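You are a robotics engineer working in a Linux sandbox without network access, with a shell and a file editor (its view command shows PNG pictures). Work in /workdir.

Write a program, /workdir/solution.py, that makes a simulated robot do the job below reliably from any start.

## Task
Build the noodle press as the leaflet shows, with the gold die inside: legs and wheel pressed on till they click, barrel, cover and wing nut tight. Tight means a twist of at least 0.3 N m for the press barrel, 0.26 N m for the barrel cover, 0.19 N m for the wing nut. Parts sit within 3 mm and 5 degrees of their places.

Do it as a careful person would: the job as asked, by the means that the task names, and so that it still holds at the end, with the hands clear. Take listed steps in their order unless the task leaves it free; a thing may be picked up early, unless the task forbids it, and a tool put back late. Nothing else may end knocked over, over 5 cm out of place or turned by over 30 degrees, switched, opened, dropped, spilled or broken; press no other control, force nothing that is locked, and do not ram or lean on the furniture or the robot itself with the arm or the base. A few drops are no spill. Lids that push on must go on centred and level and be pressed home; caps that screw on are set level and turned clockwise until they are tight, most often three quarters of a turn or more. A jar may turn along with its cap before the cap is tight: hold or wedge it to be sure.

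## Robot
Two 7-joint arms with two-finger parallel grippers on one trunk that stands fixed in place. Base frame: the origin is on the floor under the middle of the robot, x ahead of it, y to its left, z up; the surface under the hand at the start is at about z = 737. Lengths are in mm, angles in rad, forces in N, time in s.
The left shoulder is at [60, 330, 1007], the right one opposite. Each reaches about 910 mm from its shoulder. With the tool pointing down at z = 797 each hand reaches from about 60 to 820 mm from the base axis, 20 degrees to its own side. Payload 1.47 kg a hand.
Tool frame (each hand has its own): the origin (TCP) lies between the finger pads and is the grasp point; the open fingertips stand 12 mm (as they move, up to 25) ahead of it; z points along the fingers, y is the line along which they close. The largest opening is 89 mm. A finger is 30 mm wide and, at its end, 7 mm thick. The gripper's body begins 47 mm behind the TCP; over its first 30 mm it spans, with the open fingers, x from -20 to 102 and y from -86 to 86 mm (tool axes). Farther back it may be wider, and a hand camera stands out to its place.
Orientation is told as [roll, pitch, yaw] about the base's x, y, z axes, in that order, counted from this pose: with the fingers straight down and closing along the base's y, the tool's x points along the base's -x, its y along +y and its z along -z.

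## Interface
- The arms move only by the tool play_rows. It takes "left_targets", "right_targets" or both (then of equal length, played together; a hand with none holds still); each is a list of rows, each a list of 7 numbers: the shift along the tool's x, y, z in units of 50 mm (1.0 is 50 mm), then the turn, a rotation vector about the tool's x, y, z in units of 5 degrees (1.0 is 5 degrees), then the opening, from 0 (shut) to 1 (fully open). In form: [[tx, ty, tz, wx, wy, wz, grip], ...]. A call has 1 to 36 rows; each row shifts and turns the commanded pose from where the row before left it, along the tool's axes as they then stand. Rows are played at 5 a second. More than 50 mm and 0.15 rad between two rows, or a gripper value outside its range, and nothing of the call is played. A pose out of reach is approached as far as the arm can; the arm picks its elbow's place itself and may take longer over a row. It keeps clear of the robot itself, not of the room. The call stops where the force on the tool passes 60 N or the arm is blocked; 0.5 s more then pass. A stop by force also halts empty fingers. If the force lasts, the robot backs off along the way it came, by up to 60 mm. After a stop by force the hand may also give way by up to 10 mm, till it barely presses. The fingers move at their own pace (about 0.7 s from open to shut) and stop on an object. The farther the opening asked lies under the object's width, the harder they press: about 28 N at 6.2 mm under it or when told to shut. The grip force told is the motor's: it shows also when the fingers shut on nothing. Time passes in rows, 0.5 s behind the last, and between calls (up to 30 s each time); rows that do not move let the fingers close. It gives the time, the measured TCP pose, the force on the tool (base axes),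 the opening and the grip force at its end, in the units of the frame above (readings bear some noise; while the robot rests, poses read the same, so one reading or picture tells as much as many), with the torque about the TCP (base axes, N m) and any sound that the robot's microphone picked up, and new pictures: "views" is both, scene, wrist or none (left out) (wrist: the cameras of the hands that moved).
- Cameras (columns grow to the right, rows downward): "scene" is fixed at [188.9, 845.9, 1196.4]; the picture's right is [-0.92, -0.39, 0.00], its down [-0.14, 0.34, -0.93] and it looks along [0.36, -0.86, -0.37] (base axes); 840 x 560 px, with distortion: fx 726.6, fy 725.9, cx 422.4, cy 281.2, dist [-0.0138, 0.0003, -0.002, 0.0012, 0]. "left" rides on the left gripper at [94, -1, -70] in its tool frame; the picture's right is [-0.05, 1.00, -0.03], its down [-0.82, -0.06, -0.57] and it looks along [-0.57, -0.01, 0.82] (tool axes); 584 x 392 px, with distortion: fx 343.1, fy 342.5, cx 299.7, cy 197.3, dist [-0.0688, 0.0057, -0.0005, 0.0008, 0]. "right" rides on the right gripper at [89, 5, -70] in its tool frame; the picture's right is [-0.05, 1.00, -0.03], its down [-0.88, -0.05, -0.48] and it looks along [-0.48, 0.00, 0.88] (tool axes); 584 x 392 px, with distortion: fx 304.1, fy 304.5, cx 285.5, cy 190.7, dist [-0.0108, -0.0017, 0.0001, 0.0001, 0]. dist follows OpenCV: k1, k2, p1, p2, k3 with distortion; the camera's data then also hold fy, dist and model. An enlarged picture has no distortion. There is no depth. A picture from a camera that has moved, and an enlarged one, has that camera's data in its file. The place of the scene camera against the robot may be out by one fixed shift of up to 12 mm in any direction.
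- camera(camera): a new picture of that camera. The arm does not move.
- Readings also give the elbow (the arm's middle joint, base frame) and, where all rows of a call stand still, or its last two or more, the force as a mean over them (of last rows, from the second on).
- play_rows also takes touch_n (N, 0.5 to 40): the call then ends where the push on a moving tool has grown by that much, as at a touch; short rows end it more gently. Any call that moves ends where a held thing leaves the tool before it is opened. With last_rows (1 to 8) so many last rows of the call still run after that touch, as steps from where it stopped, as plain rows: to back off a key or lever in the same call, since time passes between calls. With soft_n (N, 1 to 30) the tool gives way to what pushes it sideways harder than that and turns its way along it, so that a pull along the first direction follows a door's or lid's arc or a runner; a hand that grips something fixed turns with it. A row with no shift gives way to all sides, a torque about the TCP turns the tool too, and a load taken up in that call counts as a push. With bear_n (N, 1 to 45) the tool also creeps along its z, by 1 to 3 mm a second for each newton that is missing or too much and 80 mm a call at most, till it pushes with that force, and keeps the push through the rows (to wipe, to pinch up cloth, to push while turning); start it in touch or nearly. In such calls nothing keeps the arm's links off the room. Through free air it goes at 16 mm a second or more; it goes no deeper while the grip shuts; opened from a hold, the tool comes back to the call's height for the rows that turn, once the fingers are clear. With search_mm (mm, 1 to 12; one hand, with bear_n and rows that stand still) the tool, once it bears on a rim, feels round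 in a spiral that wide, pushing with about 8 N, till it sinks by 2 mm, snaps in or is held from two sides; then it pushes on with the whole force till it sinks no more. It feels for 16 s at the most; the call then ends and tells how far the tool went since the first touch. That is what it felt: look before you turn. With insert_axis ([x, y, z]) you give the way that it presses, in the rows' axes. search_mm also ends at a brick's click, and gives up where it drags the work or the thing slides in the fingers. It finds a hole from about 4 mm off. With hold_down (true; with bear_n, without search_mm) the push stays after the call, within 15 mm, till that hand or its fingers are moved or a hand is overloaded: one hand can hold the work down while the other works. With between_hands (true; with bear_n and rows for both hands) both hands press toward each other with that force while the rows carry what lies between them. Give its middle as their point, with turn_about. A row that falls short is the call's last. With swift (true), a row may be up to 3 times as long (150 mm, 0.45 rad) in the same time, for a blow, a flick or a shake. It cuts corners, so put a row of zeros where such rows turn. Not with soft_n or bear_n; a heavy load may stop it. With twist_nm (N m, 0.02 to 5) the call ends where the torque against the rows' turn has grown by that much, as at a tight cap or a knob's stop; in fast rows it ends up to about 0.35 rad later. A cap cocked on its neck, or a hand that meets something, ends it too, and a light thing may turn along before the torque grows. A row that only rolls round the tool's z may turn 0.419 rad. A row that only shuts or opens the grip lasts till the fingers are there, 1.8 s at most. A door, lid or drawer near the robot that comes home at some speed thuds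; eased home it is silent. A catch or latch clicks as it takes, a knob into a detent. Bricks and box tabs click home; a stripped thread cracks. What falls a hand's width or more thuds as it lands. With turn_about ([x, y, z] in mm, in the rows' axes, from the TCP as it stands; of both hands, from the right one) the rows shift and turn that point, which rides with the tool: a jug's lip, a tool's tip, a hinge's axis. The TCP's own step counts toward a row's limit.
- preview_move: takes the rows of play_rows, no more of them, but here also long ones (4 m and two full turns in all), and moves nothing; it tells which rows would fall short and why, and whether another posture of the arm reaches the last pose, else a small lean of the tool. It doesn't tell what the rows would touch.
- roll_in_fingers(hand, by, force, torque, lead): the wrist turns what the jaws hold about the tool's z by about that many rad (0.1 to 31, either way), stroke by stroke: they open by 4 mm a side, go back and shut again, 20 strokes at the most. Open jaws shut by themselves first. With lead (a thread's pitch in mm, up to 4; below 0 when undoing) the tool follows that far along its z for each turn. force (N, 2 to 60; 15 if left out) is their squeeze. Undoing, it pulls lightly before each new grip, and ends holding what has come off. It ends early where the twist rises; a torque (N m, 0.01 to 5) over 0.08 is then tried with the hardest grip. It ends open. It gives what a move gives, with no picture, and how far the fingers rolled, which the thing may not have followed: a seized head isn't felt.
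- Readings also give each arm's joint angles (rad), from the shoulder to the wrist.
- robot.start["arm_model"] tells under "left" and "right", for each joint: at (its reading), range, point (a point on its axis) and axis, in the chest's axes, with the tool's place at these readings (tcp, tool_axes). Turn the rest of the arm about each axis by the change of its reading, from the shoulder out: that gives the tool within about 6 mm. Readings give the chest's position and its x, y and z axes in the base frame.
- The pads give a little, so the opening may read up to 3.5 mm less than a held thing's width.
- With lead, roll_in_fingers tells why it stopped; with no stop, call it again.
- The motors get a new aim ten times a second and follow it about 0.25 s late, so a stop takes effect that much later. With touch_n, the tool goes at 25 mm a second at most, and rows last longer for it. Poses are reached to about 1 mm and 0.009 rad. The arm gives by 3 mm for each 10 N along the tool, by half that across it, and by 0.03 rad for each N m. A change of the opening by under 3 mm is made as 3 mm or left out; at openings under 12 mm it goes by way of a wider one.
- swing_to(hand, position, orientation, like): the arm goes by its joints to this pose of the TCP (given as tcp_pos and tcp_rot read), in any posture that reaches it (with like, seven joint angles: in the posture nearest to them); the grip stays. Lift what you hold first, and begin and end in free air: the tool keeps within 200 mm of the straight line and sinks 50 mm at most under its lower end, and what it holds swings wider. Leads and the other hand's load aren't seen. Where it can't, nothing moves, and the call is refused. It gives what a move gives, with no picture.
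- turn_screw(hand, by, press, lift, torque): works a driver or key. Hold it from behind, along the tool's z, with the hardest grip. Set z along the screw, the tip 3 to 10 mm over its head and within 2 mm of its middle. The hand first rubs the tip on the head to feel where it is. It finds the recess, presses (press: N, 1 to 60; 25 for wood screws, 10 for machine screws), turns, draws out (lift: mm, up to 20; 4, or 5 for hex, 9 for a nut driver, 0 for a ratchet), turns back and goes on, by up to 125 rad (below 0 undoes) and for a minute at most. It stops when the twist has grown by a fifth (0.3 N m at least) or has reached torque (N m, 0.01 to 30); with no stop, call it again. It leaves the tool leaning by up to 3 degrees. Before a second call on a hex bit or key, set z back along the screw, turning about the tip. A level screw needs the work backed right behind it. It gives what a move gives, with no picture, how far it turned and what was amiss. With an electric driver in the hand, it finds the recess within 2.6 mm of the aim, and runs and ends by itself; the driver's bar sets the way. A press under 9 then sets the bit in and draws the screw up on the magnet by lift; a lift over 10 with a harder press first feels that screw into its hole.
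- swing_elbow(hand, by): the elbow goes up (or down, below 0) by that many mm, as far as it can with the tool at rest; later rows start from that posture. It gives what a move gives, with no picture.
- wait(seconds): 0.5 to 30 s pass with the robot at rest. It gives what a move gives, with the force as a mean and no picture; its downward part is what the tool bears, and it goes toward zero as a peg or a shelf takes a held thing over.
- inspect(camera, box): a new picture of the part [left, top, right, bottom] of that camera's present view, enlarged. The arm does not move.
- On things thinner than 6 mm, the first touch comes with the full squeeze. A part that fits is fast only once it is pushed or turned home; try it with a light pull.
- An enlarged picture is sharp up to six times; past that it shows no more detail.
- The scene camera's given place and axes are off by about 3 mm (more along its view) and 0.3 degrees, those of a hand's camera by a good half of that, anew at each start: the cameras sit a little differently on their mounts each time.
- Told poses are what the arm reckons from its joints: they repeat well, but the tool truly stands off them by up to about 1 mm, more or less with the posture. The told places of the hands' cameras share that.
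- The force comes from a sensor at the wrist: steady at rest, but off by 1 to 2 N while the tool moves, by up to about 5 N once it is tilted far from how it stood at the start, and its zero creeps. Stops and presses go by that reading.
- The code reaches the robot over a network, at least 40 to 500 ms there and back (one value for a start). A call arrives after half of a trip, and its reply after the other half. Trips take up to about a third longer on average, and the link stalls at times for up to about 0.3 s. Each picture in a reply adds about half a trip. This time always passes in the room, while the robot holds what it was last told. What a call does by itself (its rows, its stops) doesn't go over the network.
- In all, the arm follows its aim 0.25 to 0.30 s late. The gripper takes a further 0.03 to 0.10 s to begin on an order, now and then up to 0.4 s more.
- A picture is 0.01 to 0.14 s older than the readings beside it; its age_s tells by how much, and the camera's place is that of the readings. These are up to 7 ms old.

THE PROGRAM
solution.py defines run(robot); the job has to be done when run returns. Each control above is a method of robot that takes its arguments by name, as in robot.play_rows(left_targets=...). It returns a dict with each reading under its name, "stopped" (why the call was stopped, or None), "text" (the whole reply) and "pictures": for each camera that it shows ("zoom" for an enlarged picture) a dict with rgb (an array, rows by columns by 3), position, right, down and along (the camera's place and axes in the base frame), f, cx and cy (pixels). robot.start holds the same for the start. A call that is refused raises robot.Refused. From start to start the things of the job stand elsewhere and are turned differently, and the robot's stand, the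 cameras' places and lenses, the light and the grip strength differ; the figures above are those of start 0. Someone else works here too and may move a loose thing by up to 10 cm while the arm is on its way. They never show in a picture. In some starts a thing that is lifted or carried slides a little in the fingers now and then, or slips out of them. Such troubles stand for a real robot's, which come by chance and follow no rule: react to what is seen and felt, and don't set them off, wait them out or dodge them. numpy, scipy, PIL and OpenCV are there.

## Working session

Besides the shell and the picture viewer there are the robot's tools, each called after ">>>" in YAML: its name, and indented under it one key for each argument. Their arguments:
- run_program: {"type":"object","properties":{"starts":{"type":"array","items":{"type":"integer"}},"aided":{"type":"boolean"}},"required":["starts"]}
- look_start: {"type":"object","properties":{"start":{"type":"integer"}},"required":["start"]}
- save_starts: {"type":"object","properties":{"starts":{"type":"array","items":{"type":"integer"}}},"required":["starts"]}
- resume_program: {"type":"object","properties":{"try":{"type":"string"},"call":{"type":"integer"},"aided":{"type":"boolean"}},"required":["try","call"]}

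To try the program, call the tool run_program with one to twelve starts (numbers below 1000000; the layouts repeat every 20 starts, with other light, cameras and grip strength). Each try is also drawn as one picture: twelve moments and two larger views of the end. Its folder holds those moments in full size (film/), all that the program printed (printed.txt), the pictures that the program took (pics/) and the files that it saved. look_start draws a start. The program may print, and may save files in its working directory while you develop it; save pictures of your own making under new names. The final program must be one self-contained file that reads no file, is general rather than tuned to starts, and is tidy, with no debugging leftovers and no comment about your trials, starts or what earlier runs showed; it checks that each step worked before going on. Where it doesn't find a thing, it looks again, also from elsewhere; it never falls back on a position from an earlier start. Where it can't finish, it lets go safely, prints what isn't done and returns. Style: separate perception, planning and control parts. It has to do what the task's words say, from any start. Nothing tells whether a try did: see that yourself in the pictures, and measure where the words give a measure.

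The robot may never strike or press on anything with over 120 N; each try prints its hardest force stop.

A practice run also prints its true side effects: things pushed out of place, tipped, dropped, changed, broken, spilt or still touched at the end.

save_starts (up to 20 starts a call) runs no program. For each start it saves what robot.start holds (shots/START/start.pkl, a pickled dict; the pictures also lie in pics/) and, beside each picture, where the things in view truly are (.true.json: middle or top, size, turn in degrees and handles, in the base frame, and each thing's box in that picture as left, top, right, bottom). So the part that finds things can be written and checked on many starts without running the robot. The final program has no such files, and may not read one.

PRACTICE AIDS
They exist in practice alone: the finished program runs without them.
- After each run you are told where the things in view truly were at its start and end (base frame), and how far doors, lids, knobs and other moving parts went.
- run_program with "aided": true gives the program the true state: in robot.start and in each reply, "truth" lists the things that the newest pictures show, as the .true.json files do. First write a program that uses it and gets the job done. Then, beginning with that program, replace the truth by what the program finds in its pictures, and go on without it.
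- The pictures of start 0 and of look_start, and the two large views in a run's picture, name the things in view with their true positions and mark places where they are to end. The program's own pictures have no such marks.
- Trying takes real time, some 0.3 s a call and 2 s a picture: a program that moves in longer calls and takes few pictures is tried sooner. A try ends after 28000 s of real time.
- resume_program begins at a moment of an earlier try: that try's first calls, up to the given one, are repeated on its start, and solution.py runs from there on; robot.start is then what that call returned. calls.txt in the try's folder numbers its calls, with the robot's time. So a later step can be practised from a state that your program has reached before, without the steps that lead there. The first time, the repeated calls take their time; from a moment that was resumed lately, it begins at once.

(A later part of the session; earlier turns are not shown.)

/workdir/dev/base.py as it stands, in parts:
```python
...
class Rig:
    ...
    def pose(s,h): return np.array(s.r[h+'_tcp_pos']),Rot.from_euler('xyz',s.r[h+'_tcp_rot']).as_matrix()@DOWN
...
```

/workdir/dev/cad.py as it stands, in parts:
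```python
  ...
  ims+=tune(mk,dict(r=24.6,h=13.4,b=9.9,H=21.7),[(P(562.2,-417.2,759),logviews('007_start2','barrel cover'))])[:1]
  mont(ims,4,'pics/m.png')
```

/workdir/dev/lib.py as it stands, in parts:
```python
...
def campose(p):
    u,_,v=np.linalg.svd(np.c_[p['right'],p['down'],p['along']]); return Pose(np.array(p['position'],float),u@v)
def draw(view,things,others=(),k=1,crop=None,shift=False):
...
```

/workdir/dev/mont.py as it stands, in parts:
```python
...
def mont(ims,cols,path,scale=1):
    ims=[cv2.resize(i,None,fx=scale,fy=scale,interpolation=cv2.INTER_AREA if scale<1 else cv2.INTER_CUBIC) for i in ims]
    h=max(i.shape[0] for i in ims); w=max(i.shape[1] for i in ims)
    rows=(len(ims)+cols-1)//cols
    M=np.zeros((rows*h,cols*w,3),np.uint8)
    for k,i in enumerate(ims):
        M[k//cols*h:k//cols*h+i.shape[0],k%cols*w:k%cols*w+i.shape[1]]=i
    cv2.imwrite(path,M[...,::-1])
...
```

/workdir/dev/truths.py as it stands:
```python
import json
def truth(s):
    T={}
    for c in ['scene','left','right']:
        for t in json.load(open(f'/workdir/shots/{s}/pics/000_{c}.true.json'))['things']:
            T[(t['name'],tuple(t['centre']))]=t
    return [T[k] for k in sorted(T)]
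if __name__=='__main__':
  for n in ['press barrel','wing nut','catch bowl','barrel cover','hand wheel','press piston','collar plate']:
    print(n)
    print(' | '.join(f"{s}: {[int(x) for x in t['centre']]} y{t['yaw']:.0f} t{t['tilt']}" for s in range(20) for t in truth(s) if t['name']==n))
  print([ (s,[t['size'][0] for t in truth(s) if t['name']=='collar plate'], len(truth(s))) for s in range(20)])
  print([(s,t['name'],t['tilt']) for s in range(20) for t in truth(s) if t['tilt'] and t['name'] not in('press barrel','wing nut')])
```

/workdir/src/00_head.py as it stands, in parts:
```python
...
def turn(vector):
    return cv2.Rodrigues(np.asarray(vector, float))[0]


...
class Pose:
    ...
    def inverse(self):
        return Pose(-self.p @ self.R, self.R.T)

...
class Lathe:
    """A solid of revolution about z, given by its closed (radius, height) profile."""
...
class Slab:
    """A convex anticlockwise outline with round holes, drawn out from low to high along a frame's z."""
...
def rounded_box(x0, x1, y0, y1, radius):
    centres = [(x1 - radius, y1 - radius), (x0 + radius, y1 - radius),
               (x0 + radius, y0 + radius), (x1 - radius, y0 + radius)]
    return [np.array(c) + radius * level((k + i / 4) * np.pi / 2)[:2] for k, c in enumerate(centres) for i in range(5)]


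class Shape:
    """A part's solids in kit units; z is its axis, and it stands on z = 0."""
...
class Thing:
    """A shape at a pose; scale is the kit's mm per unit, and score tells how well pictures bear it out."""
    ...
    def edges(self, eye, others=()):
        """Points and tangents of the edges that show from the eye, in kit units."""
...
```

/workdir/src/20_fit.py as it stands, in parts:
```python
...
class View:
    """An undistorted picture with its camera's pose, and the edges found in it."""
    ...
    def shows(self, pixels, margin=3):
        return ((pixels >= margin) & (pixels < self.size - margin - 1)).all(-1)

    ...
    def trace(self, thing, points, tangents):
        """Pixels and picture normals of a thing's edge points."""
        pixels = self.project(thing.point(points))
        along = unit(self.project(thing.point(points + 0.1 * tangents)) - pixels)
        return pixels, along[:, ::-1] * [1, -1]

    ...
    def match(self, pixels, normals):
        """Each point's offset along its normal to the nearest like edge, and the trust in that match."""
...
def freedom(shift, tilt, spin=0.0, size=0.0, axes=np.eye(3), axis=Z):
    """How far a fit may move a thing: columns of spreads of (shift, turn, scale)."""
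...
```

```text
truly, at the end (base frame, mm): catch bowl middle [548.0, 267.0, 772.0], turned -79.0 degrees; collar plate middle [491.0, 120.0, 776.0], turned 177.0 degrees; gold noodle die middle [380.0, -291.0, 768.0], turned -87.0 degrees; sealing ring middle [442.0, 247.0, 766.0], turned -87.0 degrees; press piston middle [583.0, -325.0, 817.0], turned 124.0 degrees; washer middle [467.0, -311.0, 764.0], turned -104.0 degrees; white noodle die middle [377.0, -219.0, 768.0], turned -87.0 degrees; black noodle die middle [387.0, -353.0, 768.0], turned 40.0 degrees; press leg middle [331.0, 183.0, 793.0], turned -30.0 degrees; press leg middle [361.0, 129.0, 796.0], turned -142.0 degrees; press leg middle [363.0, 81.0, 796.0], turned 29.0 degrees; press leg middle [365.0, 34.0, 796.0], turned 154.0 degrees; press barrel middle [533.0, -259.0, 784.0], turned 69.0 degrees; barrel cover middle [612.0, -426.0, 767.0], turned 65.0 degrees; hand wheel middle [471.0, -413.0, 765.0], turned -13.0 degrees; wing nut middle [329.0, -165.0, 762.0], turned -74.0 degrees
swing left [ 363.  110. 1078.] 25 0 1.7 hd 0.63 -2.08 [0.627, -0.351, 0.003, 2.075, 0.0, 1.419, -2.079] None [-0.3 -0.1 -0.2]
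swing right [ 363. -290. 1078.] -25 0 2.3 hd 0.13 -2.58 [0.326, -0.599, -0.141, 2.257, -0.079, 1.477, -2.485] None [-0.4  0.1 -0.3]
swing left [ 569.  110. 1036.] 180 25 9.9 hd 0.5 0.5 [0.38, -0.021, 0.086, 2.007, -0.278, 0.778, 0.627] None [-0.2  0.1  0.2]
swing right [ 569. -290. 1036.] -180 25 4.0 hd 0.1 0.1 [0.714, -0.232, -0.586, 2.199, -0.271, 0.717, 0.281] None [-0.3 -0.  -0.2]
survey done 20.2 33.69064402580261
swing left [ 400.  400. 1080.] 180 0 7.4 hd -0.2 -0.2 [-0.192, -0.443, -0.009, 2.143, -0.002, 1.44, -0.199] None [ 0.9 -0.5 -0.1]
swing right [ 321. -154.  953.] -120 10 2.1 hd 0.51 -0.54 [0.248, -0.684, 0.269, 2.695, 0.314, 0.984, -0.735] None [-0.2 -0.  -0.6]
swing right [ 341. -159.  953.] -220 10 3.7 hd 0.7 1.4 [0.749, -0.508, -0.091, 2.571, -0.248, 1.056, 1.485] None [ 0.2 -0.5  0. ]
swing right [ 525. -248.  975.] -120 10 4.0 hd 0.09 -0.96 [-0.059, -0.072, 0.173, 2.129, 0.182, 0.986, -1.026] None [-0.7  0.1 -0.2]
swing right [ 545. -253.  975.] -220 10 3.4 hd 0.24 0.93 [-0.049, -0.012, 0.258, 2.061, -0.161, 0.99, 0.995] None [ 0.1 -0.1  0.5]
done 45.6 50.931339502334595 1799105733.3330662

start 14: the program ran to its end; ended at 34 s after 58 calls; force stops 0; side effects: none; picture: runs/012_start14/film.png
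truly, at the start (base frame, mm): catch bowl middle [590.0, 365.0, 757.0], turned 53.0 degrees; collar plate middle [576.0, 238.0, 761.0], turned 26.0 degrees; gold noodle die middle [475.0, -163.0, 753.0], turned -84.0 degrees; sealing ring middle [507.0, 366.0, 751.0], turned -84.0 degrees; press piston middle [653.0, -224.0, 801.0], turned -98.0 degrees; washer middle [561.0, -178.0, 749.0], turned 96.0 degrees; white noodle die middle [468.0, -94.0, 753.0], turned -84.0 degrees; black noodle die middle [482.0, -233.0, 753.0], turned -84.0 degrees; press leg middle [430.0, 293.0, 781.0], turned 157.0 degrees; press leg middle [434.0, 246.0, 781.0], turned -84.0 degrees; press leg middle [439.0, 200.0, 781.0], turned 70.0 degrees; press leg middle [443.0, 153.0, 781.0], turned 28.0 degrees; press barrel middle [678.0, -119.0, 768.0], turned 166.0 degrees; barrel cover middle [739.0, -289.0, 749.0], turned 36.0 degrees; hand wheel middle [566.0, -248.0, 750.0], turned 73.0 degrees; wing nut middle [563.0, -149.0, 748.0], turned 27.0 degrees
truly, at the end (base frame, mm): catch bowl middle [590.0, 365.0, 757.0], turned 53.0 degrees; collar plate middle [576.0, 238.0, 761.0], turned 26.0 degrees; gold noodle die middle [475.0, -163.0, 753.0], turned -84.0 degrees; sealing ring middle [507.0, 366.0, 751.0], turned -84.0 degrees; press piston middle [653.0, -224.0, 801.0], turned -98.0 degrees; washer middle [561.0, -178.0, 749.0], turned 96.0 degrees; white noodle die middle [468.0, -94.0, 753.0], turned -84.0 degrees; black noodle die middle [482.0, -233.0, 753.0], turned -84.0 degrees; press leg middle [430.0, 293.0, 781.0], turned 157.0 degrees; press leg middle [434.0, 246.0, 781.0], turned -84.0 degrees; press leg middle [439.0, 200.0, 781.0], turned 70.0 degrees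; press leg middle [443.0, 153.0, 781.0], turned 28.0 degrees; press barrel middle [678.0, -119.0, 768.0], turned 166.0 degrees; barrel cover middle [739.0, -289.0, 749.0], turned 36.0 degrees; hand wheel middle [566.0, -248.0, 750.0], turned 73.0 degrees; wing nut middle [563.0, -149.0, 748.0], turned 27.0 degrees
swing left [ 451.  230. 1063.] 25 0 2.0 hd 0.25 -2.45 [0.347, -0.258, -0.087, 2.035, -0.019, 1.363, -2.435] None [ 0.4  0.7 -0.5]
swing right [ 451. -170. 1063.] -25 0 1.2 hd 0.39 -2.32 [0.531, -0.197, -0.129, 1.974, -0.023, 1.361, -2.299] None [-0.1  0.1  0.2]
swing left [ 657.  230. 1021.] 180 25 6.4 hd 0.2 0.2 [-0.408, 0.166, 0.634, 1.871, -0.278, 0.724, 0.365] None [-0.1 -0.6  0. ]
swing right [ 657. -170. 1021.] -180 25 3.9 hd 0.31 0.31 [-0.251, 0.216, 0.593, 1.808, -0.367, 0.761, 0.52] None [-0.4 -0.3  0. ]
survey done 15.6 29.39670467376709
swing right [ 587. -140.  937.] -120 10 4.3 hd 0.29 -0.76 [0.384, 0.234, -0.086, 1.874, 0.18, 0.911, -0.846] None [-0.1 -0.7  0.1]
swing right [ 568. -174.  937.] -220 10 3.3 hd 0.38 1.07 [-0.044, 0.185, 0.421, 1.946, -0.279, 0.96, 1.22] None [-0.2 -0.1  0.3]
swing right [ 702. -110.  957.] -120 10 3.3 hd 0.28 -0.76 [0.445, 0.67, -0.241, 1.175, 0.288, 1.201, -0.873] None [-0.3 -0.2 -0.3]
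swing right [ 683. -144.  957.] -220 10 3.2 hd 0.35 1.05 [0.222, 0.579, 0.169, 1.304, -0.264, 1.194, 1.152] None [-0.1  0.8  0.2]
done 33.8 44.583332777023315 1799105723.8731265
```

```bash
cd /workdir; grep -h '^done' runs/012*/printed.txt
```

```text
done 50.8 58.91696572303772 1799105658.836739
done 60.2 63.01503610610962 1799105734.9176466
done 38.5 45.34892272949219 1799105741.3943884
done 45.6 50.931339502334595 1799105733.3330662
done 33.8 44.583332777023315 1799105723.8731265
done 41.3 48.50119352340698 1799105652.8584747
done 54.5 60.54971504211426 1799105697.4987447
done 38.9 49.22285294532776 1799105660.398642
done 30.5 45.158132553100586 1799105696.684195
done 27.9 44.54022288322449 1799105687.7434263
done 27.1 40.27356576919556 1799105698.245276
done 29.6 46.791354179382324 1799105661.8826659
```

```bash
cd /workdir && (echo "print=lambda *a,**k:None"; cat dev/base.py dev/ex1.py dev/ex2.py) > solution.py
```

```text
(no output)
```

>>> run_program:
  starts: [15,16,17,18,19]
  aided: true

```text
start 15: the program ran to its end; ended at 39 s after 52 calls; force stops 0; side effects: none; picture: runs/013_start15/film.png
truly, at the start (base frame, mm): catch bowl middle [584.0, 221.0, 772.0], turned -63.0 degrees; collar plate middle [553.0, 94.0, 776.0], turned -159.0 degrees; gold noodle die middle [415.0, -331.0, 768.0], turned -88.0 degrees; sealing ring middle [483.0, 217.0, 765.0], turned -88.0 degrees; press piston middle [613.0, -373.0, 817.0], turned -137.0 degrees; washer middle [504.0, -352.0, 763.0], turned -77.0 degrees; white noodle die middle [413.0, -258.0, 768.0], turned -88.0 degrees; black noodle die middle [418.0, -404.0, 768.0], turned -88.0 degrees; press leg middle [398.0, 146.0, 796.0], turned -88.0 degrees; press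 leg middle [400.0, 97.0, 796.0], turned -88.0 degrees; press leg middle [402.0, 48.0, 796.0], turned 167.0 degrees; press leg middle [403.0, 0.0, 796.0], turned 138.0 degrees; press barrel middle [580.0, -306.0, 797.0], turned -85.0 degrees; barrel cover middle [612.0, -436.0, 767.0], turned -86.0 degrees; hand wheel middle [520.0, -439.0, 765.0], turned -91.0 degrees; wing nut middle [362.0, -267.0, 755.0], turned 88.0 degrees
truly, at the end (base frame, mm): catch bowl middle [584.0, 221.0, 772.0], turned -63.0 degrees; collar plate middle [553.0, 94.0, 776.0], turned -159.0 degrees; gold noodle die middle [415.0, -331.0, 768.0], turned -88.0 degrees; sealing ring middle [483.0, 217.0, 765.0], turned -88.0 degrees; press piston middle [613.0, -373.0, 817.0], turned -137.0 degrees; washer middle [504.0, -352.0, 763.0], turned -77.0 degrees; white noodle die middle [413.0, -258.0, 768.0], turned -88.0 degrees; black noodle die middle [418.0, -404.0, 768.0], turned -88.0 degrees; press leg middle [398.0, 146.0, 796.0], turned -88.0 degrees; press leg middle [400.0, 97.0, 796.0], turned -88.0 degrees; press leg middle [402.0, 48.0, 796.0], turned 167.0 degrees; press leg middle [403.0, 0.0, 796.0], turned 138.0 degrees; press barrel middle [580.0, -306.0, 797.0], turned -85.0 degrees; barrel cover middle [612.0, -436.0, 767.0], turned -86.0 degrees; hand wheel middle [520.0, -439.0, 765.0], turned -91.0 degrees; wing nut middle [362.0, -267.0, 755.0], turned 88.0 degrees

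start 16: the program ran to its end; ended at 38 s after 59 calls; force stops 0; side effects: none; picture: runs/013_start16/film.png
truly, at the start (base frame, mm): catch bowl middle [526.0, -520.0, 768.0], turned -83.0 degrees; collar plate middle [611.0, 56.0, 772.0], turned 137.0 degrees; gold noodle die middle [445.0, -375.0, 764.0], turned -90.0 degrees; sealing ring middle [533.0, 180.0, 762.0], turned -90.0 degrees; press piston middle [701.0, -442.0, 815.0], turned -59.0 degrees; washer middle [534.0, -400.0, 760.0], turned 98.0 degrees; white noodle die middle [445.0, -301.0, 764.0], turned -90.0 degrees; black noodle die middle [447.0, -440.0, 764.0], turned -95.0 degrees; press leg middle [444.0, 110.0, 793.0], turned -71.0 degrees; press leg middle [444.0, 61.0, 793.0], turned 4.0 degrees; press leg middle [418.0, 9.0, 790.0], turned 100.0 degrees; press leg middle [444.0, -38.0, 793.0], turned -16.0 degrees; press barrel middle [636.0, -348.0, 780.0], turned -95.0 degrees; barrel cover middle [630.0, -488.0, 763.0], turned -92.0 degrees; hand wheel middle [411.0, 177.0, 761.0], turned 156.0 degrees; wing nut middle [430.0, -242.0, 758.0], turned 176.0 degrees
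truly, at the end (base frame, mm): catch bowl middle [526.0, -520.0, 768.0], turned -83.0 degrees; collar plate middle [611.0, 56.0, 772.0], turned 137.0 degrees; gold noodle die middle [445.0, -375.0, 764.0], turned -90.0 degrees; sealing ring middle [533.0, 180.0, 762.0], turned -90.0 degrees; press piston middle [701.0, -442.0, 815.0], turned -59.0 degrees; washer middle [534.0, -400.0, 760.0], turned 98.0 degrees; white noodle die middle [445.0, -301.0, 764.0], turned -90.0 degrees; black noodle die middle [447.0, -440.0, 764.0], turned -95.0 degrees; press leg middle [444.0, 110.0, 793.0], turned -71.0 degrees; press leg middle [444.0, 61.0, 793.0], turned 4.0 degrees; press leg middle [418.0, 9.0, 790.0], turned 100.0 degrees; press leg middle [444.0, -38.0, 793.0], turned -16.0 degrees; press barrel middle [636.0, -348.0, 780.0], turned -95.0 degrees; barrel cover middle [630.0, -488.0, 763.0], turned -92.0 degrees; hand wheel middle [411.0, 177.0, 761.0], turned 156.0 degrees; wing nut middle [430.0, -242.0, 758.0], turned 176.0 degrees

start 17: the program ran to its end; ended at 38 s after 59 calls; force stops 0; side effects: none; picture: runs/013_start17/film.png
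truly, at the start (base frame, mm): catch bowl middle [622.0, 323.0, 759.0], turned 85.0 degrees; collar plate middle [554.0, 212.0, 763.0], turned -49.0 degrees; gold noodle die middle [404.0, -216.0, 755.0], turned -88.0 degrees; sealing ring middle [476.0, 332.0, 753.0], turned -88.0 degrees; press piston middle [634.0, -258.0, 804.0], turned 0.0 degrees; washer middle [493.0, -237.0, 750.0], turned 108.0 degrees; white noodle die middle [402.0, -143.0, 755.0], turned -88.0 degrees; black noodle die middle [399.0, -280.0, 755.0], turned 58.0 degrees; press leg middle [390.0, 262.0, 784.0], turned 125.0 degrees; press leg middle [392.0, 213.0, 784.0], turned 129.0 degrees; press leg middle [393.0, 164.0, 784.0], turned -138.0 degrees; press leg middle [370.0, 102.0, 781.0], turned -61.0 degrees; press barrel middle [359.0, -38.0, 766.0], turned 39.0 degrees; barrel cover middle [616.0, -318.0, 754.0], turned 90.0 degrees; hand wheel middle [485.0, -352.0, 752.0], turned -28.0 degrees; wing nut middle [633.0, -64.0, 749.0], turned -108.0 degrees
truly, at the end (base frame, mm): catch bowl middle [622.0, 323.0, 759.0], turned 85.0 degrees; collar plate middle [554.0, 212.0, 763.0], turned -49.0 degrees; gold noodle die middle [404.0, -216.0, 755.0], turned -88.0 degrees; sealing ring middle [476.0, 332.0, 753.0], turned -88.0 degrees; press piston middle [634.0, -258.0, 804.0], turned 0.0 degrees; white noodle die middle [402.0, -143.0, 755.0], turned -88.0 degrees; press leg middle [390.0, 262.0, 784.0], turned 125.0 degrees; press leg middle [392.0, 213.0, 784.0], turned 129.0 degrees; press leg middle [393.0, 164.0, 784.0], turned -138.0 degrees; press leg middle [370.0, 102.0, 781.0], turned -61.0 degrees; press barrel middle [359.0, -38.0, 766.0], turned 39.0 degrees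; barrel cover middle [616.0, -318.0, 754.0], turned 90.0 degrees; hand wheel middle [485.0, -352.0, 752.0], turned -28.0 degrees; wing nut middle [633.0, -64.0, 749.0], turned -108.0 degrees; bamboo parts board middle [500.0, -3.0, 743.0], turned -88.0 degrees; press base middle [535.0, -17.0, 750.0], turned -88.0 degrees

start 18: the program ran to its end; ended at 42 s after 58 calls; force stops 0; side effects: none; picture: runs/013_start18/film.png
truly, at the start (base frame, mm): catch bowl middle [351.0, 322.0, 762.0], turned -10.0 degrees; collar plate middle [535.0, 169.0, 766.0], turned -63.0 degrees; gold noodle die middle [378.0, -204.0, 758.0], turned -103.0 degrees; sealing ring middle [479.0, 320.0, 756.0], turned -92.0 degrees; press piston middle [556.0, -278.0, 806.0], turned 139.0 degrees; washer middle [455.0, -225.0, 754.0], turned -101.0 degrees; white noodle die middle [375.0, -128.0, 758.0], turned -92.0 degrees; black noodle die middle [369.0, -268.0, 758.0], turned -92.0 degrees; press leg middle [367.0, 263.0, 783.0], turned -12.0 degrees; press leg middle [390.0, 212.0, 786.0], turned 9.0 degrees; press leg middle [388.0, 165.0, 786.0], turned 78.0 degrees; press leg middle [386.0, 119.0, 786.0], turned 146.0 degrees; press barrel middle [521.0, -190.0, 774.0], turned -164.0 degrees; barrel cover middle [585.0, -339.0, 757.0], turned 42.0 degrees; hand wheel middle [459.0, -309.0, 755.0], turned 38.0 degrees; wing nut middle [458.0, -164.0, 758.0], turned -92.0 degrees
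truly, at the end (base frame, mm): catch bowl middle [351.0, 322.0, 762.0], turned -10.0 degrees; collar plate middle [535.0, 169.0, 766.0], turned -63.0 degrees; gold noodle die middle [378.0, -204.0, 758.0], turned -103.0 degrees; sealing ring middle [479.0, 320.0, 756.0], turned -92.0 degrees; press piston middle [556.0, -278.0, 806.0], turned 139.0 degrees; washer middle [455.0, -225.0, 754.0], turned -101.0 degrees; white noodle die middle [375.0, -128.0, 758.0], turned -92.0 degrees; black noodle die middle [369.0, -268.0, 758.0], turned -92.0 degrees; press leg middle [367.0, 263.0, 783.0], turned -12.0 degrees; press leg middle [390.0, 212.0, 786.0], turned 9.0 degrees; press leg middle [388.0, 165.0, 786.0], turned 78.0 degrees; press leg middle [386.0, 119.0, 786.0], turned 146.0 degrees; press barrel middle [521.0, -190.0, 774.0], turned -164.0 degrees; barrel cover middle [585.0, -339.0, 757.0], turned 42.0 degrees; hand wheel middle [459.0, -309.0, 755.0], turned 38.0 degrees; wing nut middle [458.0, -164.0, 758.0], turned -92.0 degrees

start 19: the program ran to its end; ended at 36 s after 59 calls; force stops 0; side effects: none; picture: runs/013_start19/film.png
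truly, at the start (base frame, mm): catch bowl middle [730.0, 255.0, 760.0], turned -75.0 degrees; collar plate middle [652.0, 96.0, 764.0], turned 73.0 degrees; gold noodle die middle [483.0, -303.0, 756.0], turned -76.0 degrees; sealing ring middle [597.0, 224.0, 754.0], turned -94.0 degrees; press piston middle [708.0, -342.0, 805.0], turned 123.0 degrees; washer middle [560.0, -340.0, 752.0], turned 82.0 degrees; white noodle die middle [479.0, -238.0, 756.0], turned -94.0 degrees; black noodle die middle [470.0, -382.0, 756.0], turned -94.0 degrees; press leg middle [505.0, 162.0, 784.0], turned 139.0 degrees; press leg middle [502.0, 114.0, 784.0], turned 114.0 degrees; press leg middle [499.0, 66.0, 784.0], turned -6.0 degrees; press leg middle [475.0, 27.0, 782.0], turned -37.0 degrees; press barrel middle [687.0, -279.0, 772.0], turned -2.0 degrees; barrel cover middle [690.0, -481.0, 755.0], turned 34.0 degrees; hand wheel middle [573.0, -423.0, 753.0], turned 166.0 degrees; wing nut middle [444.0, -120.0, 750.0], turned 15.0 degrees
truly, at the end (base frame, mm): catch bowl middle [730.0, 255.0, 760.0], turned -75.0 degrees; collar plate middle [652.0, 96.0, 764.0], turned 73.0 degrees; gold noodle die middle [483.0, -303.0, 756.0], turned -76.0 degrees; sealing ring middle [597.0, 224.0, 754.0], turned -94.0 degrees; press piston middle [708.0, -342.0, 805.0], turned 123.0 degrees; washer middle [560.0, -340.0, 752.0], turned 82.0 degrees; white noodle die middle [479.0, -238.0, 756.0], turned -94.0 degrees; black noodle die middle [470.0, -382.0, 756.0], turned -94.0 degrees; press leg middle [505.0, 162.0, 784.0], turned 139.0 degrees; press leg middle [502.0, 114.0, 784.0], turned 114.0 degrees; press leg middle [499.0, 66.0, 784.0], turned -6.0 degrees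; press leg middle [475.0, 27.0, 782.0], turned -37.0 degrees; press barrel middle [687.0, -279.0, 772.0], turned -2.0 degrees; barrel cover middle [690.0, -481.0, 755.0], turned 34.0 degrees; hand wheel middle [573.0, -423.0, 753.0], turned 166.0 degrees; wing nut middle [444.0, -120.0, 750.0], turned 15.0 degrees
```

```bash
cd /workdir && cat >> dev/lib.py <<'E'
def survey(s):
    d=pickle.load(open(glob.glob(f'/workdir/runs/01[123]_start{s}/survey.pkl')[0],'rb'))
    for e in d['log']: e[2]['rgb']=cv2.imdecode(e[2].pop('png'),1)
    return d
E
cat > dev/a.py <<'E'
from lib import *
ims=[]
for s in (0,2,5,8):
    d=survey(s); ims+=[(255*(e[2]['rgb']/255.)**.6).astype(np.uint8) for e in d['log'] if e[0]=='finger']
mont(ims,4,'pics/m.png',.75)
ims=[]
for s in range(20):
    d=survey(s); ims+=[cv2.putText(e[2]['rgb'][:,97:488].copy(),str(s),(5,30),0,1,(0,0,255),2) for e in d['log'] if e[0]=='wing nut']
mont(ims,8,'pics/m2.png',.55)
E
python dev/a.py
```

```text
(no output)
```

View /workdir/pics/m.png

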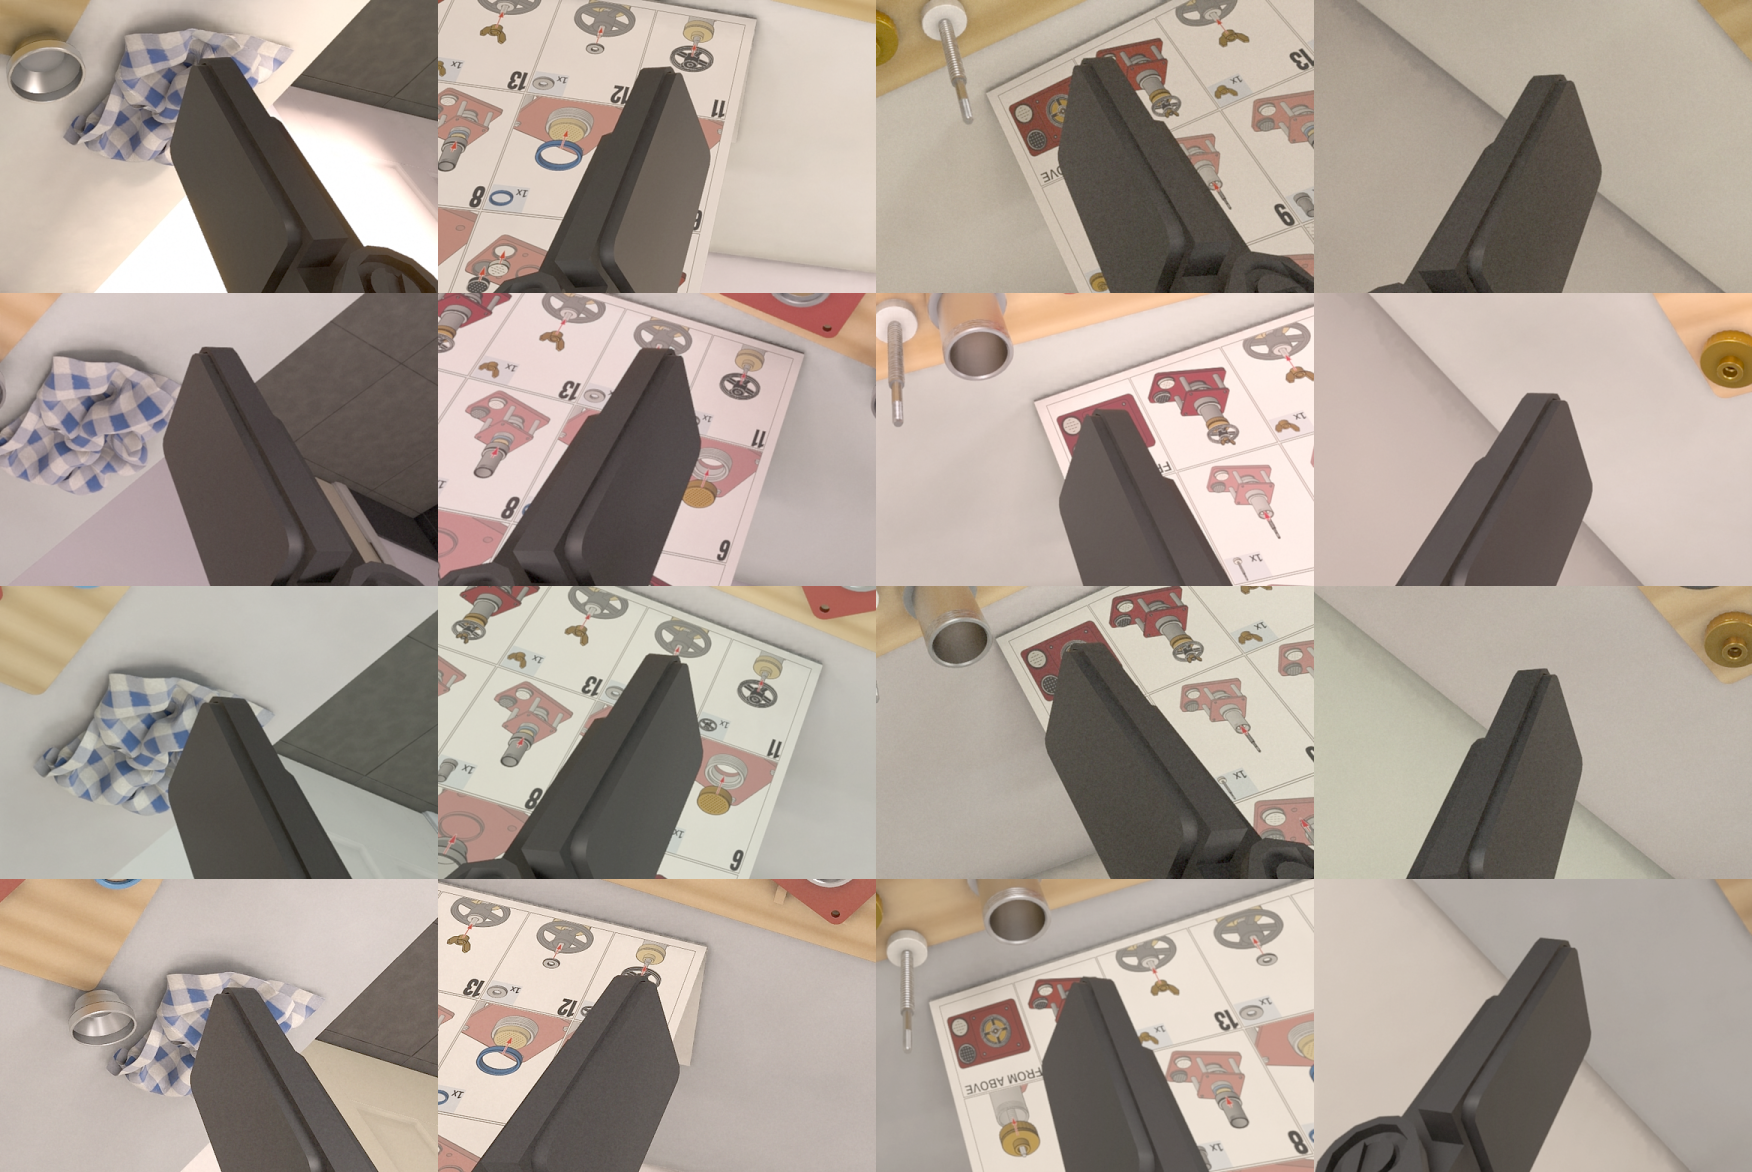

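View /workdir/pics/m2.png

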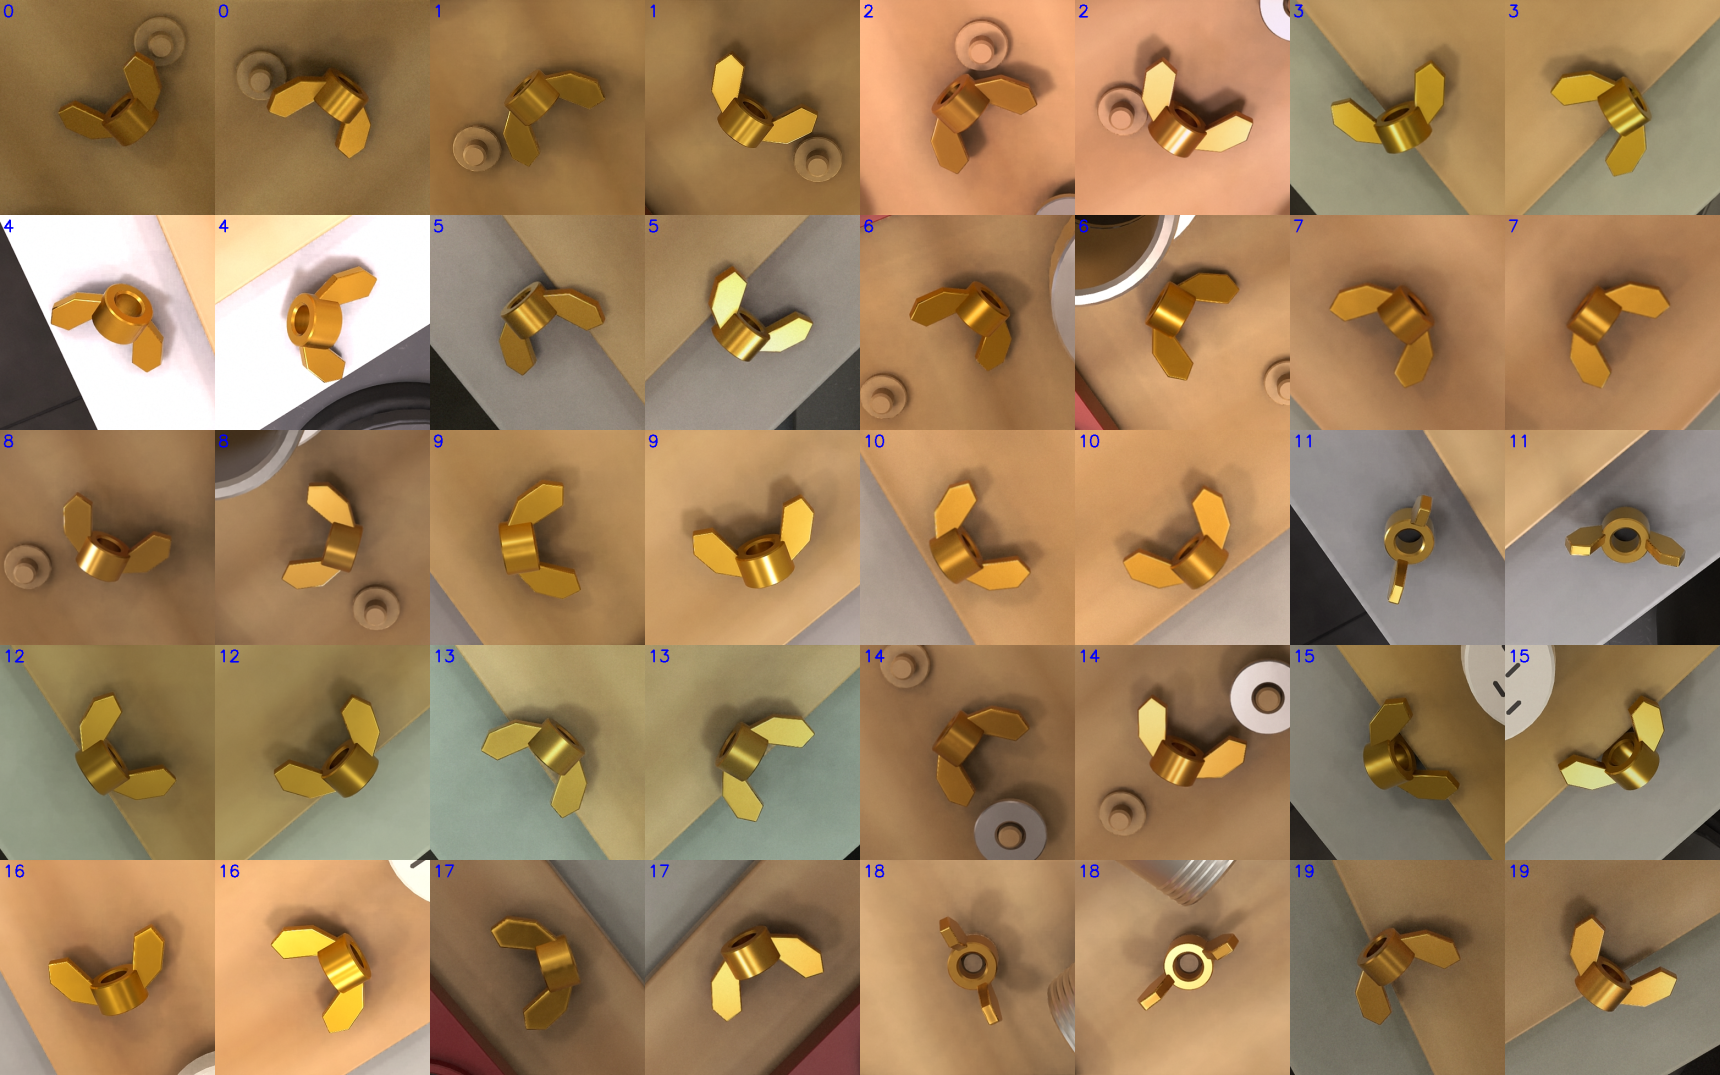

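```bash
cd /workdir && cat > src/10_kit.py <<'E'


EDGEWISE = Pose(R=np.c_[X, Z, -Y])
CORNERS = [(40, 40), (40, -40), (-40, 40), (-40, -40)]
POCKETS = [(80, 30), (80, -30)]


def spun(angle):
    return Pose(R=turn(Z * angle))


def tube(inner, outer, low, high, at=(0, 0)):
    return Lathe([(inner, low), (outer, low), (outer, high), (inner, high)], at)


BASE = Shape("base", [Slab(rounded_box(-64.3, 106.1, -58.5, 58.5, 10), -11, 0, [(*c, 5.1) for c in CORNERS]),
                      tube(22.8, 24.6, 0, 3.5), *[tube(19.8, 22.7, 0, 2.9, at) for at in POCKETS]], 3)
DIE = Shape("die", [Lathe([(0, 0), (18.3, 0), (19, 0.7), (19, 9.2), (18.3, 10), (0, 10)])], 1.5)
BOWL = Shape("bowl", [Lathe([(0, 0), (21.4, 0), (21.4, 4.2), (31.5, 19.9), (31.5, 28.8), (30.8, 29.5), (29.2, 29.5),
                             (28.9, 28.9), (28.9, 19.45), (19.1, 4.6), (0, 4.6)])], 2)
LEG = Shape("leg", [Lathe([(0, 0), (3.55, 0), (4.55, 1), (4.55, 8.9), (6.55, 8.9), (6.55, 58.5), (2.95, 58.5),
                           (2.95, 65.7), (1.9, 66.9), (0, 66.9)])], 1)
PLATE = Shape("plate", [Slab(rounded_box(-50, 50, -50, 50, 8.3), 0, 7, [(*c, 3.7) for c in CORNERS] + [(0, 0, 16.6)]),
                        Lathe([(16.6, 7), (24.2, 7), (24.2, 16.2), (23.7, 17), (20.4, 17), (19.6, 16.2),
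                               (19.6, 13.2), (16.6, 13.2)])], 2.5)
RING = Shape("ring", [Lathe([(19.5, 0), (23.7, 0), (23.7, 6.2), (20.4, 6.2), (19.5, 5.3)])], 1.5)
BARREL = Shape("barrel", [Lathe([(25, 0), (27.4, 0), (27.4, 18.85), (26.95, 19.95), (21.25, 19.95), (21.25, 72.3),
                                 (20.55, 73), (18.6, 73), (17.7, 72.1), (17.7, 17), (25, 17)])], 2)
PISTON = Shape("piston", [Lathe([(0, 0), (17, 0), (17, 11), (16.4, 11.65), (5.3, 11.65), (5.3, 74.9), (3.3, 74.9),
                                 (3.3, 106.9), (2.55, 107.9), (0, 107.9)])], 1.2)
COVER = Shape("cover", [Lathe([(21.6, 0), (24.6, 0), (24.6, 12.7), (24, 13.4), (10.05, 13.4), (10.05, 21.25),
                               (9.45, 21.85), (6.1, 21.85), (5.6, 21.25), (5.6, 10), (21.6, 10)])], 1.5)
WHEEL = Shape("wheel", [Lathe([(30.4, 0.45), (33, 0.45), (34.9, 2.65), (34.9, 6.8), (33, 9), (30.4, 9), (28.3, 6.8),
                               (28.3, 2.65)]),
                        Lathe([(3.7, 0), (11.6, 0), (11.6, 17.3), (10.9, 18.2), (4.8, 18.2), (3.7, 17)]),
                        *[Slab(rounded_box(11.6, 28.3, -2.85, 2.85, 0)[::5], 1.95, 7.1, frame=spun(k * np.pi / 2))
                          for k in range(4)]], 2)
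WASHER = Shape("washer", [Lathe([(3.7, 0), (10, 0), (10, 2.3), (9.7, 2.6), (4.2, 2.6), (3.7, 2.1)])], 0.8)
WING = [(6.6, 2.8), (12.25, 6), (15.5, 12.7), (13.95, 17.5), (9.3, 16.8), (5.5, 8.35)]
NUT = Shape("nut", [tube(4.15, 6.7, 0, 8.6), *[Slab(WING, -1.65, 1.65, frame=spun(a) @ EDGEWISE) for a in (0, np.pi)]],
            0.8)
E
cat > dev/a.py <<'E'
from lib import *
def tip(w): return 12+np.sqrt(55**2-(35.465-(88.8-w)/2)**2)-42.04
sets=[]
for s in range(20):
    d=survey(s)
    for h in HANDS:
        E=[e for e in d['log'] if e[0]=='finger' and e[1]==h]; T=Pose(*E[0][3])
        sets.append((s,h,[View(e[2],T.inverse()@campose(e[2])) for e in E],E[0][4]))
print(np.array([v[2][0].camera.p for v in sets])[:12].T, {v[3] for v in sets})
def mk(p):
    S=[]
    for a in(0,np.pi):
        F=spun(a)@Pose(np.array([0,-44.4,12.]))@EDGEWISE
        S+=[Slab(rounded_box(-p['xp'],p['xp'],-38,p['zp'],p['c']),0,1,frame=F),Slab(rounded_box(-p['xm'],p['xm'],-40,p['zm'],p['c2']),2,p['t'],frame=F),Slab(rounded_box(-p['xb'],p['xb'],-45,p['zb'],0)[::5],p['t'],p['yb'],frame=F)]
    return Shape('jaws',S,1)
p=dict(xp=14.5,zp=0,c=2,c2=1,xm=15,zm=0,t=7,xb=13,zb=-15,yb=10)
for st in(.6,.3,.15,.1,.05):
    S=mk(p); F=[fit(Thing(S,Pose(),1),V,freedom(2,0),reach=0,slack=.01,coarse=2) for s,h,V,w in sets]
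    mean=np.median([f.pose.p for f in F],0); print(mean,np.std([f.pose.p for f in F],0),np.mean([f.score for f in F]))
    obs=[(v,f) for f,q in list(zip(F,sets))[::3] for v in q[2]]
    def sc(p):
        S=mk(p); a=[]
        for v,t in obs:
            t=replace(t,shape=S); u,n=v.trace(t,*t.edges(v.camera.p)); k=v.shows(u); o,w=v.match(u[k],n[k]); a.append(w*np.exp(-.5*(o/max(.8,st*7))**2))
        return np.concatenate(a).mean()
    b=sc(p)
    for k in p:
        if k in('xm','zm'): continue
        for d in(st,-st):
            while True:
                q=dict(p); q[k]=round(p[k]+d,2); s=sc(q)
                if s<=b+3e-4: break
                p,b=q,s
    print(p,b)
for f,q in zip(F,sets): print(q[0],q[1],f.pose.p,round(f.score,2),end=' | ')
mont([draw(v,[replace(t,shape=mk(p))],k=2) for v,t in obs[:4]],2,'pics/m.png',.7)
E
time python dev/a.py
```

```text
[[ 94.31  87.79  91.72  88.89  89.8   88.67  84.04  84.17  89.7   85.48  88.99  90.08]
 [ -1.4    5.42   0.15   3.18  -4.55   4.73   3.85  -2.63  -5.25  -0.62  -4.52  -4.34]
 [-69.6  -70.2  -67.7  -70.37 -66.48 -66.42 -64.2  -64.91 -65.3  -67.6  -66.33 -68.39]] {88.8, 88.7, 88.9}
[ 0.18  0.3  -0.49] [0.95 0.75 1.29] 0.5287173424170151
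{'xp': 14.5, 'zp': 0, 'c': 3.2, 'c2': 3.4, 'xm': 15, 'zm': 0, 't': 7, 'xb': 12.4, 'zb': -15, 'yb': 10} 0.7217161667624796
[ 0.34  0.43 -0.43] [1.18 0.77 1.37] 0.588699945718063
{'xp': 15.4, 'zp': -0.3, 'c': 3.8, 'c2': 3.4, 'xm': 15, 'zm': 0, 't': 7, 'xb': 12.4, 'zb': -15, 'yb': 10} 0.6193484726216076
[ 0.37  0.42 -0.47] [1.2  0.76 1.42] 0.6119734695617467
{'xp': 15.4, 'zp': -0.3, 'c': 4.1, 'c2': 3.4, 'xm': 15, 'zm': 0, 't': 7, 'xb': 12.4, 'zb': -15, 'yb': 10} 0.4957220226613706
[ 0.37  0.42 -0.47] [1.19 0.76 1.4 ] 0.6105040346335086
{'xp': 15.5, 'zp': -0.4, 'c': 4.1, 'c2': 3.3, 'xm': 15, 'zm': 0, 't': 7, 'xb': 12.4, 'zb': -15, 'yb': 10} 0.43755796232141614
[ 0.37  0.4  -0.4 ] [1.2  0.75 1.4 ] 0.6121808560196569
{'xp': 15.45, 'zp': -0.5, 'c': 4.15, 'c2': 3.35, 'xm': 15, 'zm': 0, 't': 6.95, 'xb': 12.4, 'zb': -15.05, 'yb': 10.05} 0.43716111173466
0 left [ 1.76  0.49 -1.41] 0.69 | 0 right [-1.02  1.16  0.96] 0.39 | 1 left [ 1.67 -0.88  0.18] 0.63 | 1 right [ 1.47  1.39 -2.42] 0.72 | 2 left [ 1.17 -0.5  -0.44] 0.7 | 2 right [-1.38  1.6  -1.14] 0.6 | 3 left [1.16 0.63 0.56] 0.58 | 3 right [-0.65 -0.3  -0.26] 0.79 | 4 left [-0.52 -1.83  0.74] 0.6 | 4 right [-0.5  0.5  0.4] 0.55 | 5 left [ 0.15  0.4  -0.76] 0.74 | 5 right [ 0.77  0.44 -0.01] 0.69 | 6 left [-0.02 -0.53  0.92] 0.82 | 6 right [ 1.08  0.39 -0.36] 0.79 | 7 left [ 1.85 -0.6  -0.5 ] 0.39 | 7 right [-0.16 -0.7  -2.93] 0.61 | 8 left [ 1.14 -0.24 -1.91] 0.73 | 8 right [-1.58  0.7   0.67] 0.72 | 9 left [ 1.26  0.34 -0.21] 0.65 | 9 right [ 0.41  1.12 -1.68] 0.58 | 10 left [0.7  0.8  0.82] 0.71 | 10 right [-1.13  1.41 -2.29] 0.66 | 11 left [ 2.5   0.45 -2.22] 0.58 | 11 right [-2.74  0.83 -0.7 ] 0.3 | 12 left [1.74 0.23 0.13] 0.62 | 12 right [-0.73  2.39 -2.97] 0.46 | 13 left [-0.22  0.5   2.27] 0.74 | 13 right [-0.71  1.03 -3.98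] 0.8 | 14 left [ 2.15 -0.39 -0.62] 0.42 | 14 right [ 0.83  0.61 -0.65] 0.67 | 15 left [ 1.45 -0.26 -1.38] 0.55 | 15 right [-0.1   0.39  1.1 ] 0.52 | 16 left [ 0.36  0.1  -2.63] 0.42 | 16 right [-2.37  0.35  1.91] 0.67 | 17 left [ 0.71 -0.11 -0.55] 0.41 | 17 right [ 0.04  0.54 -1.02] 0.6 | 18 left [ 0.41 -0.02  0.47] 0.69 | 18 right [ 0.37  0.72 -0.37] 0.49 | 19 left [0.32 0.19 1.66] 0.61 | 19 right [-0.98  0.14  0.46] 0.62 | 
real	0m24.619s
user	0m24.002s
sys	0m0.293s
```

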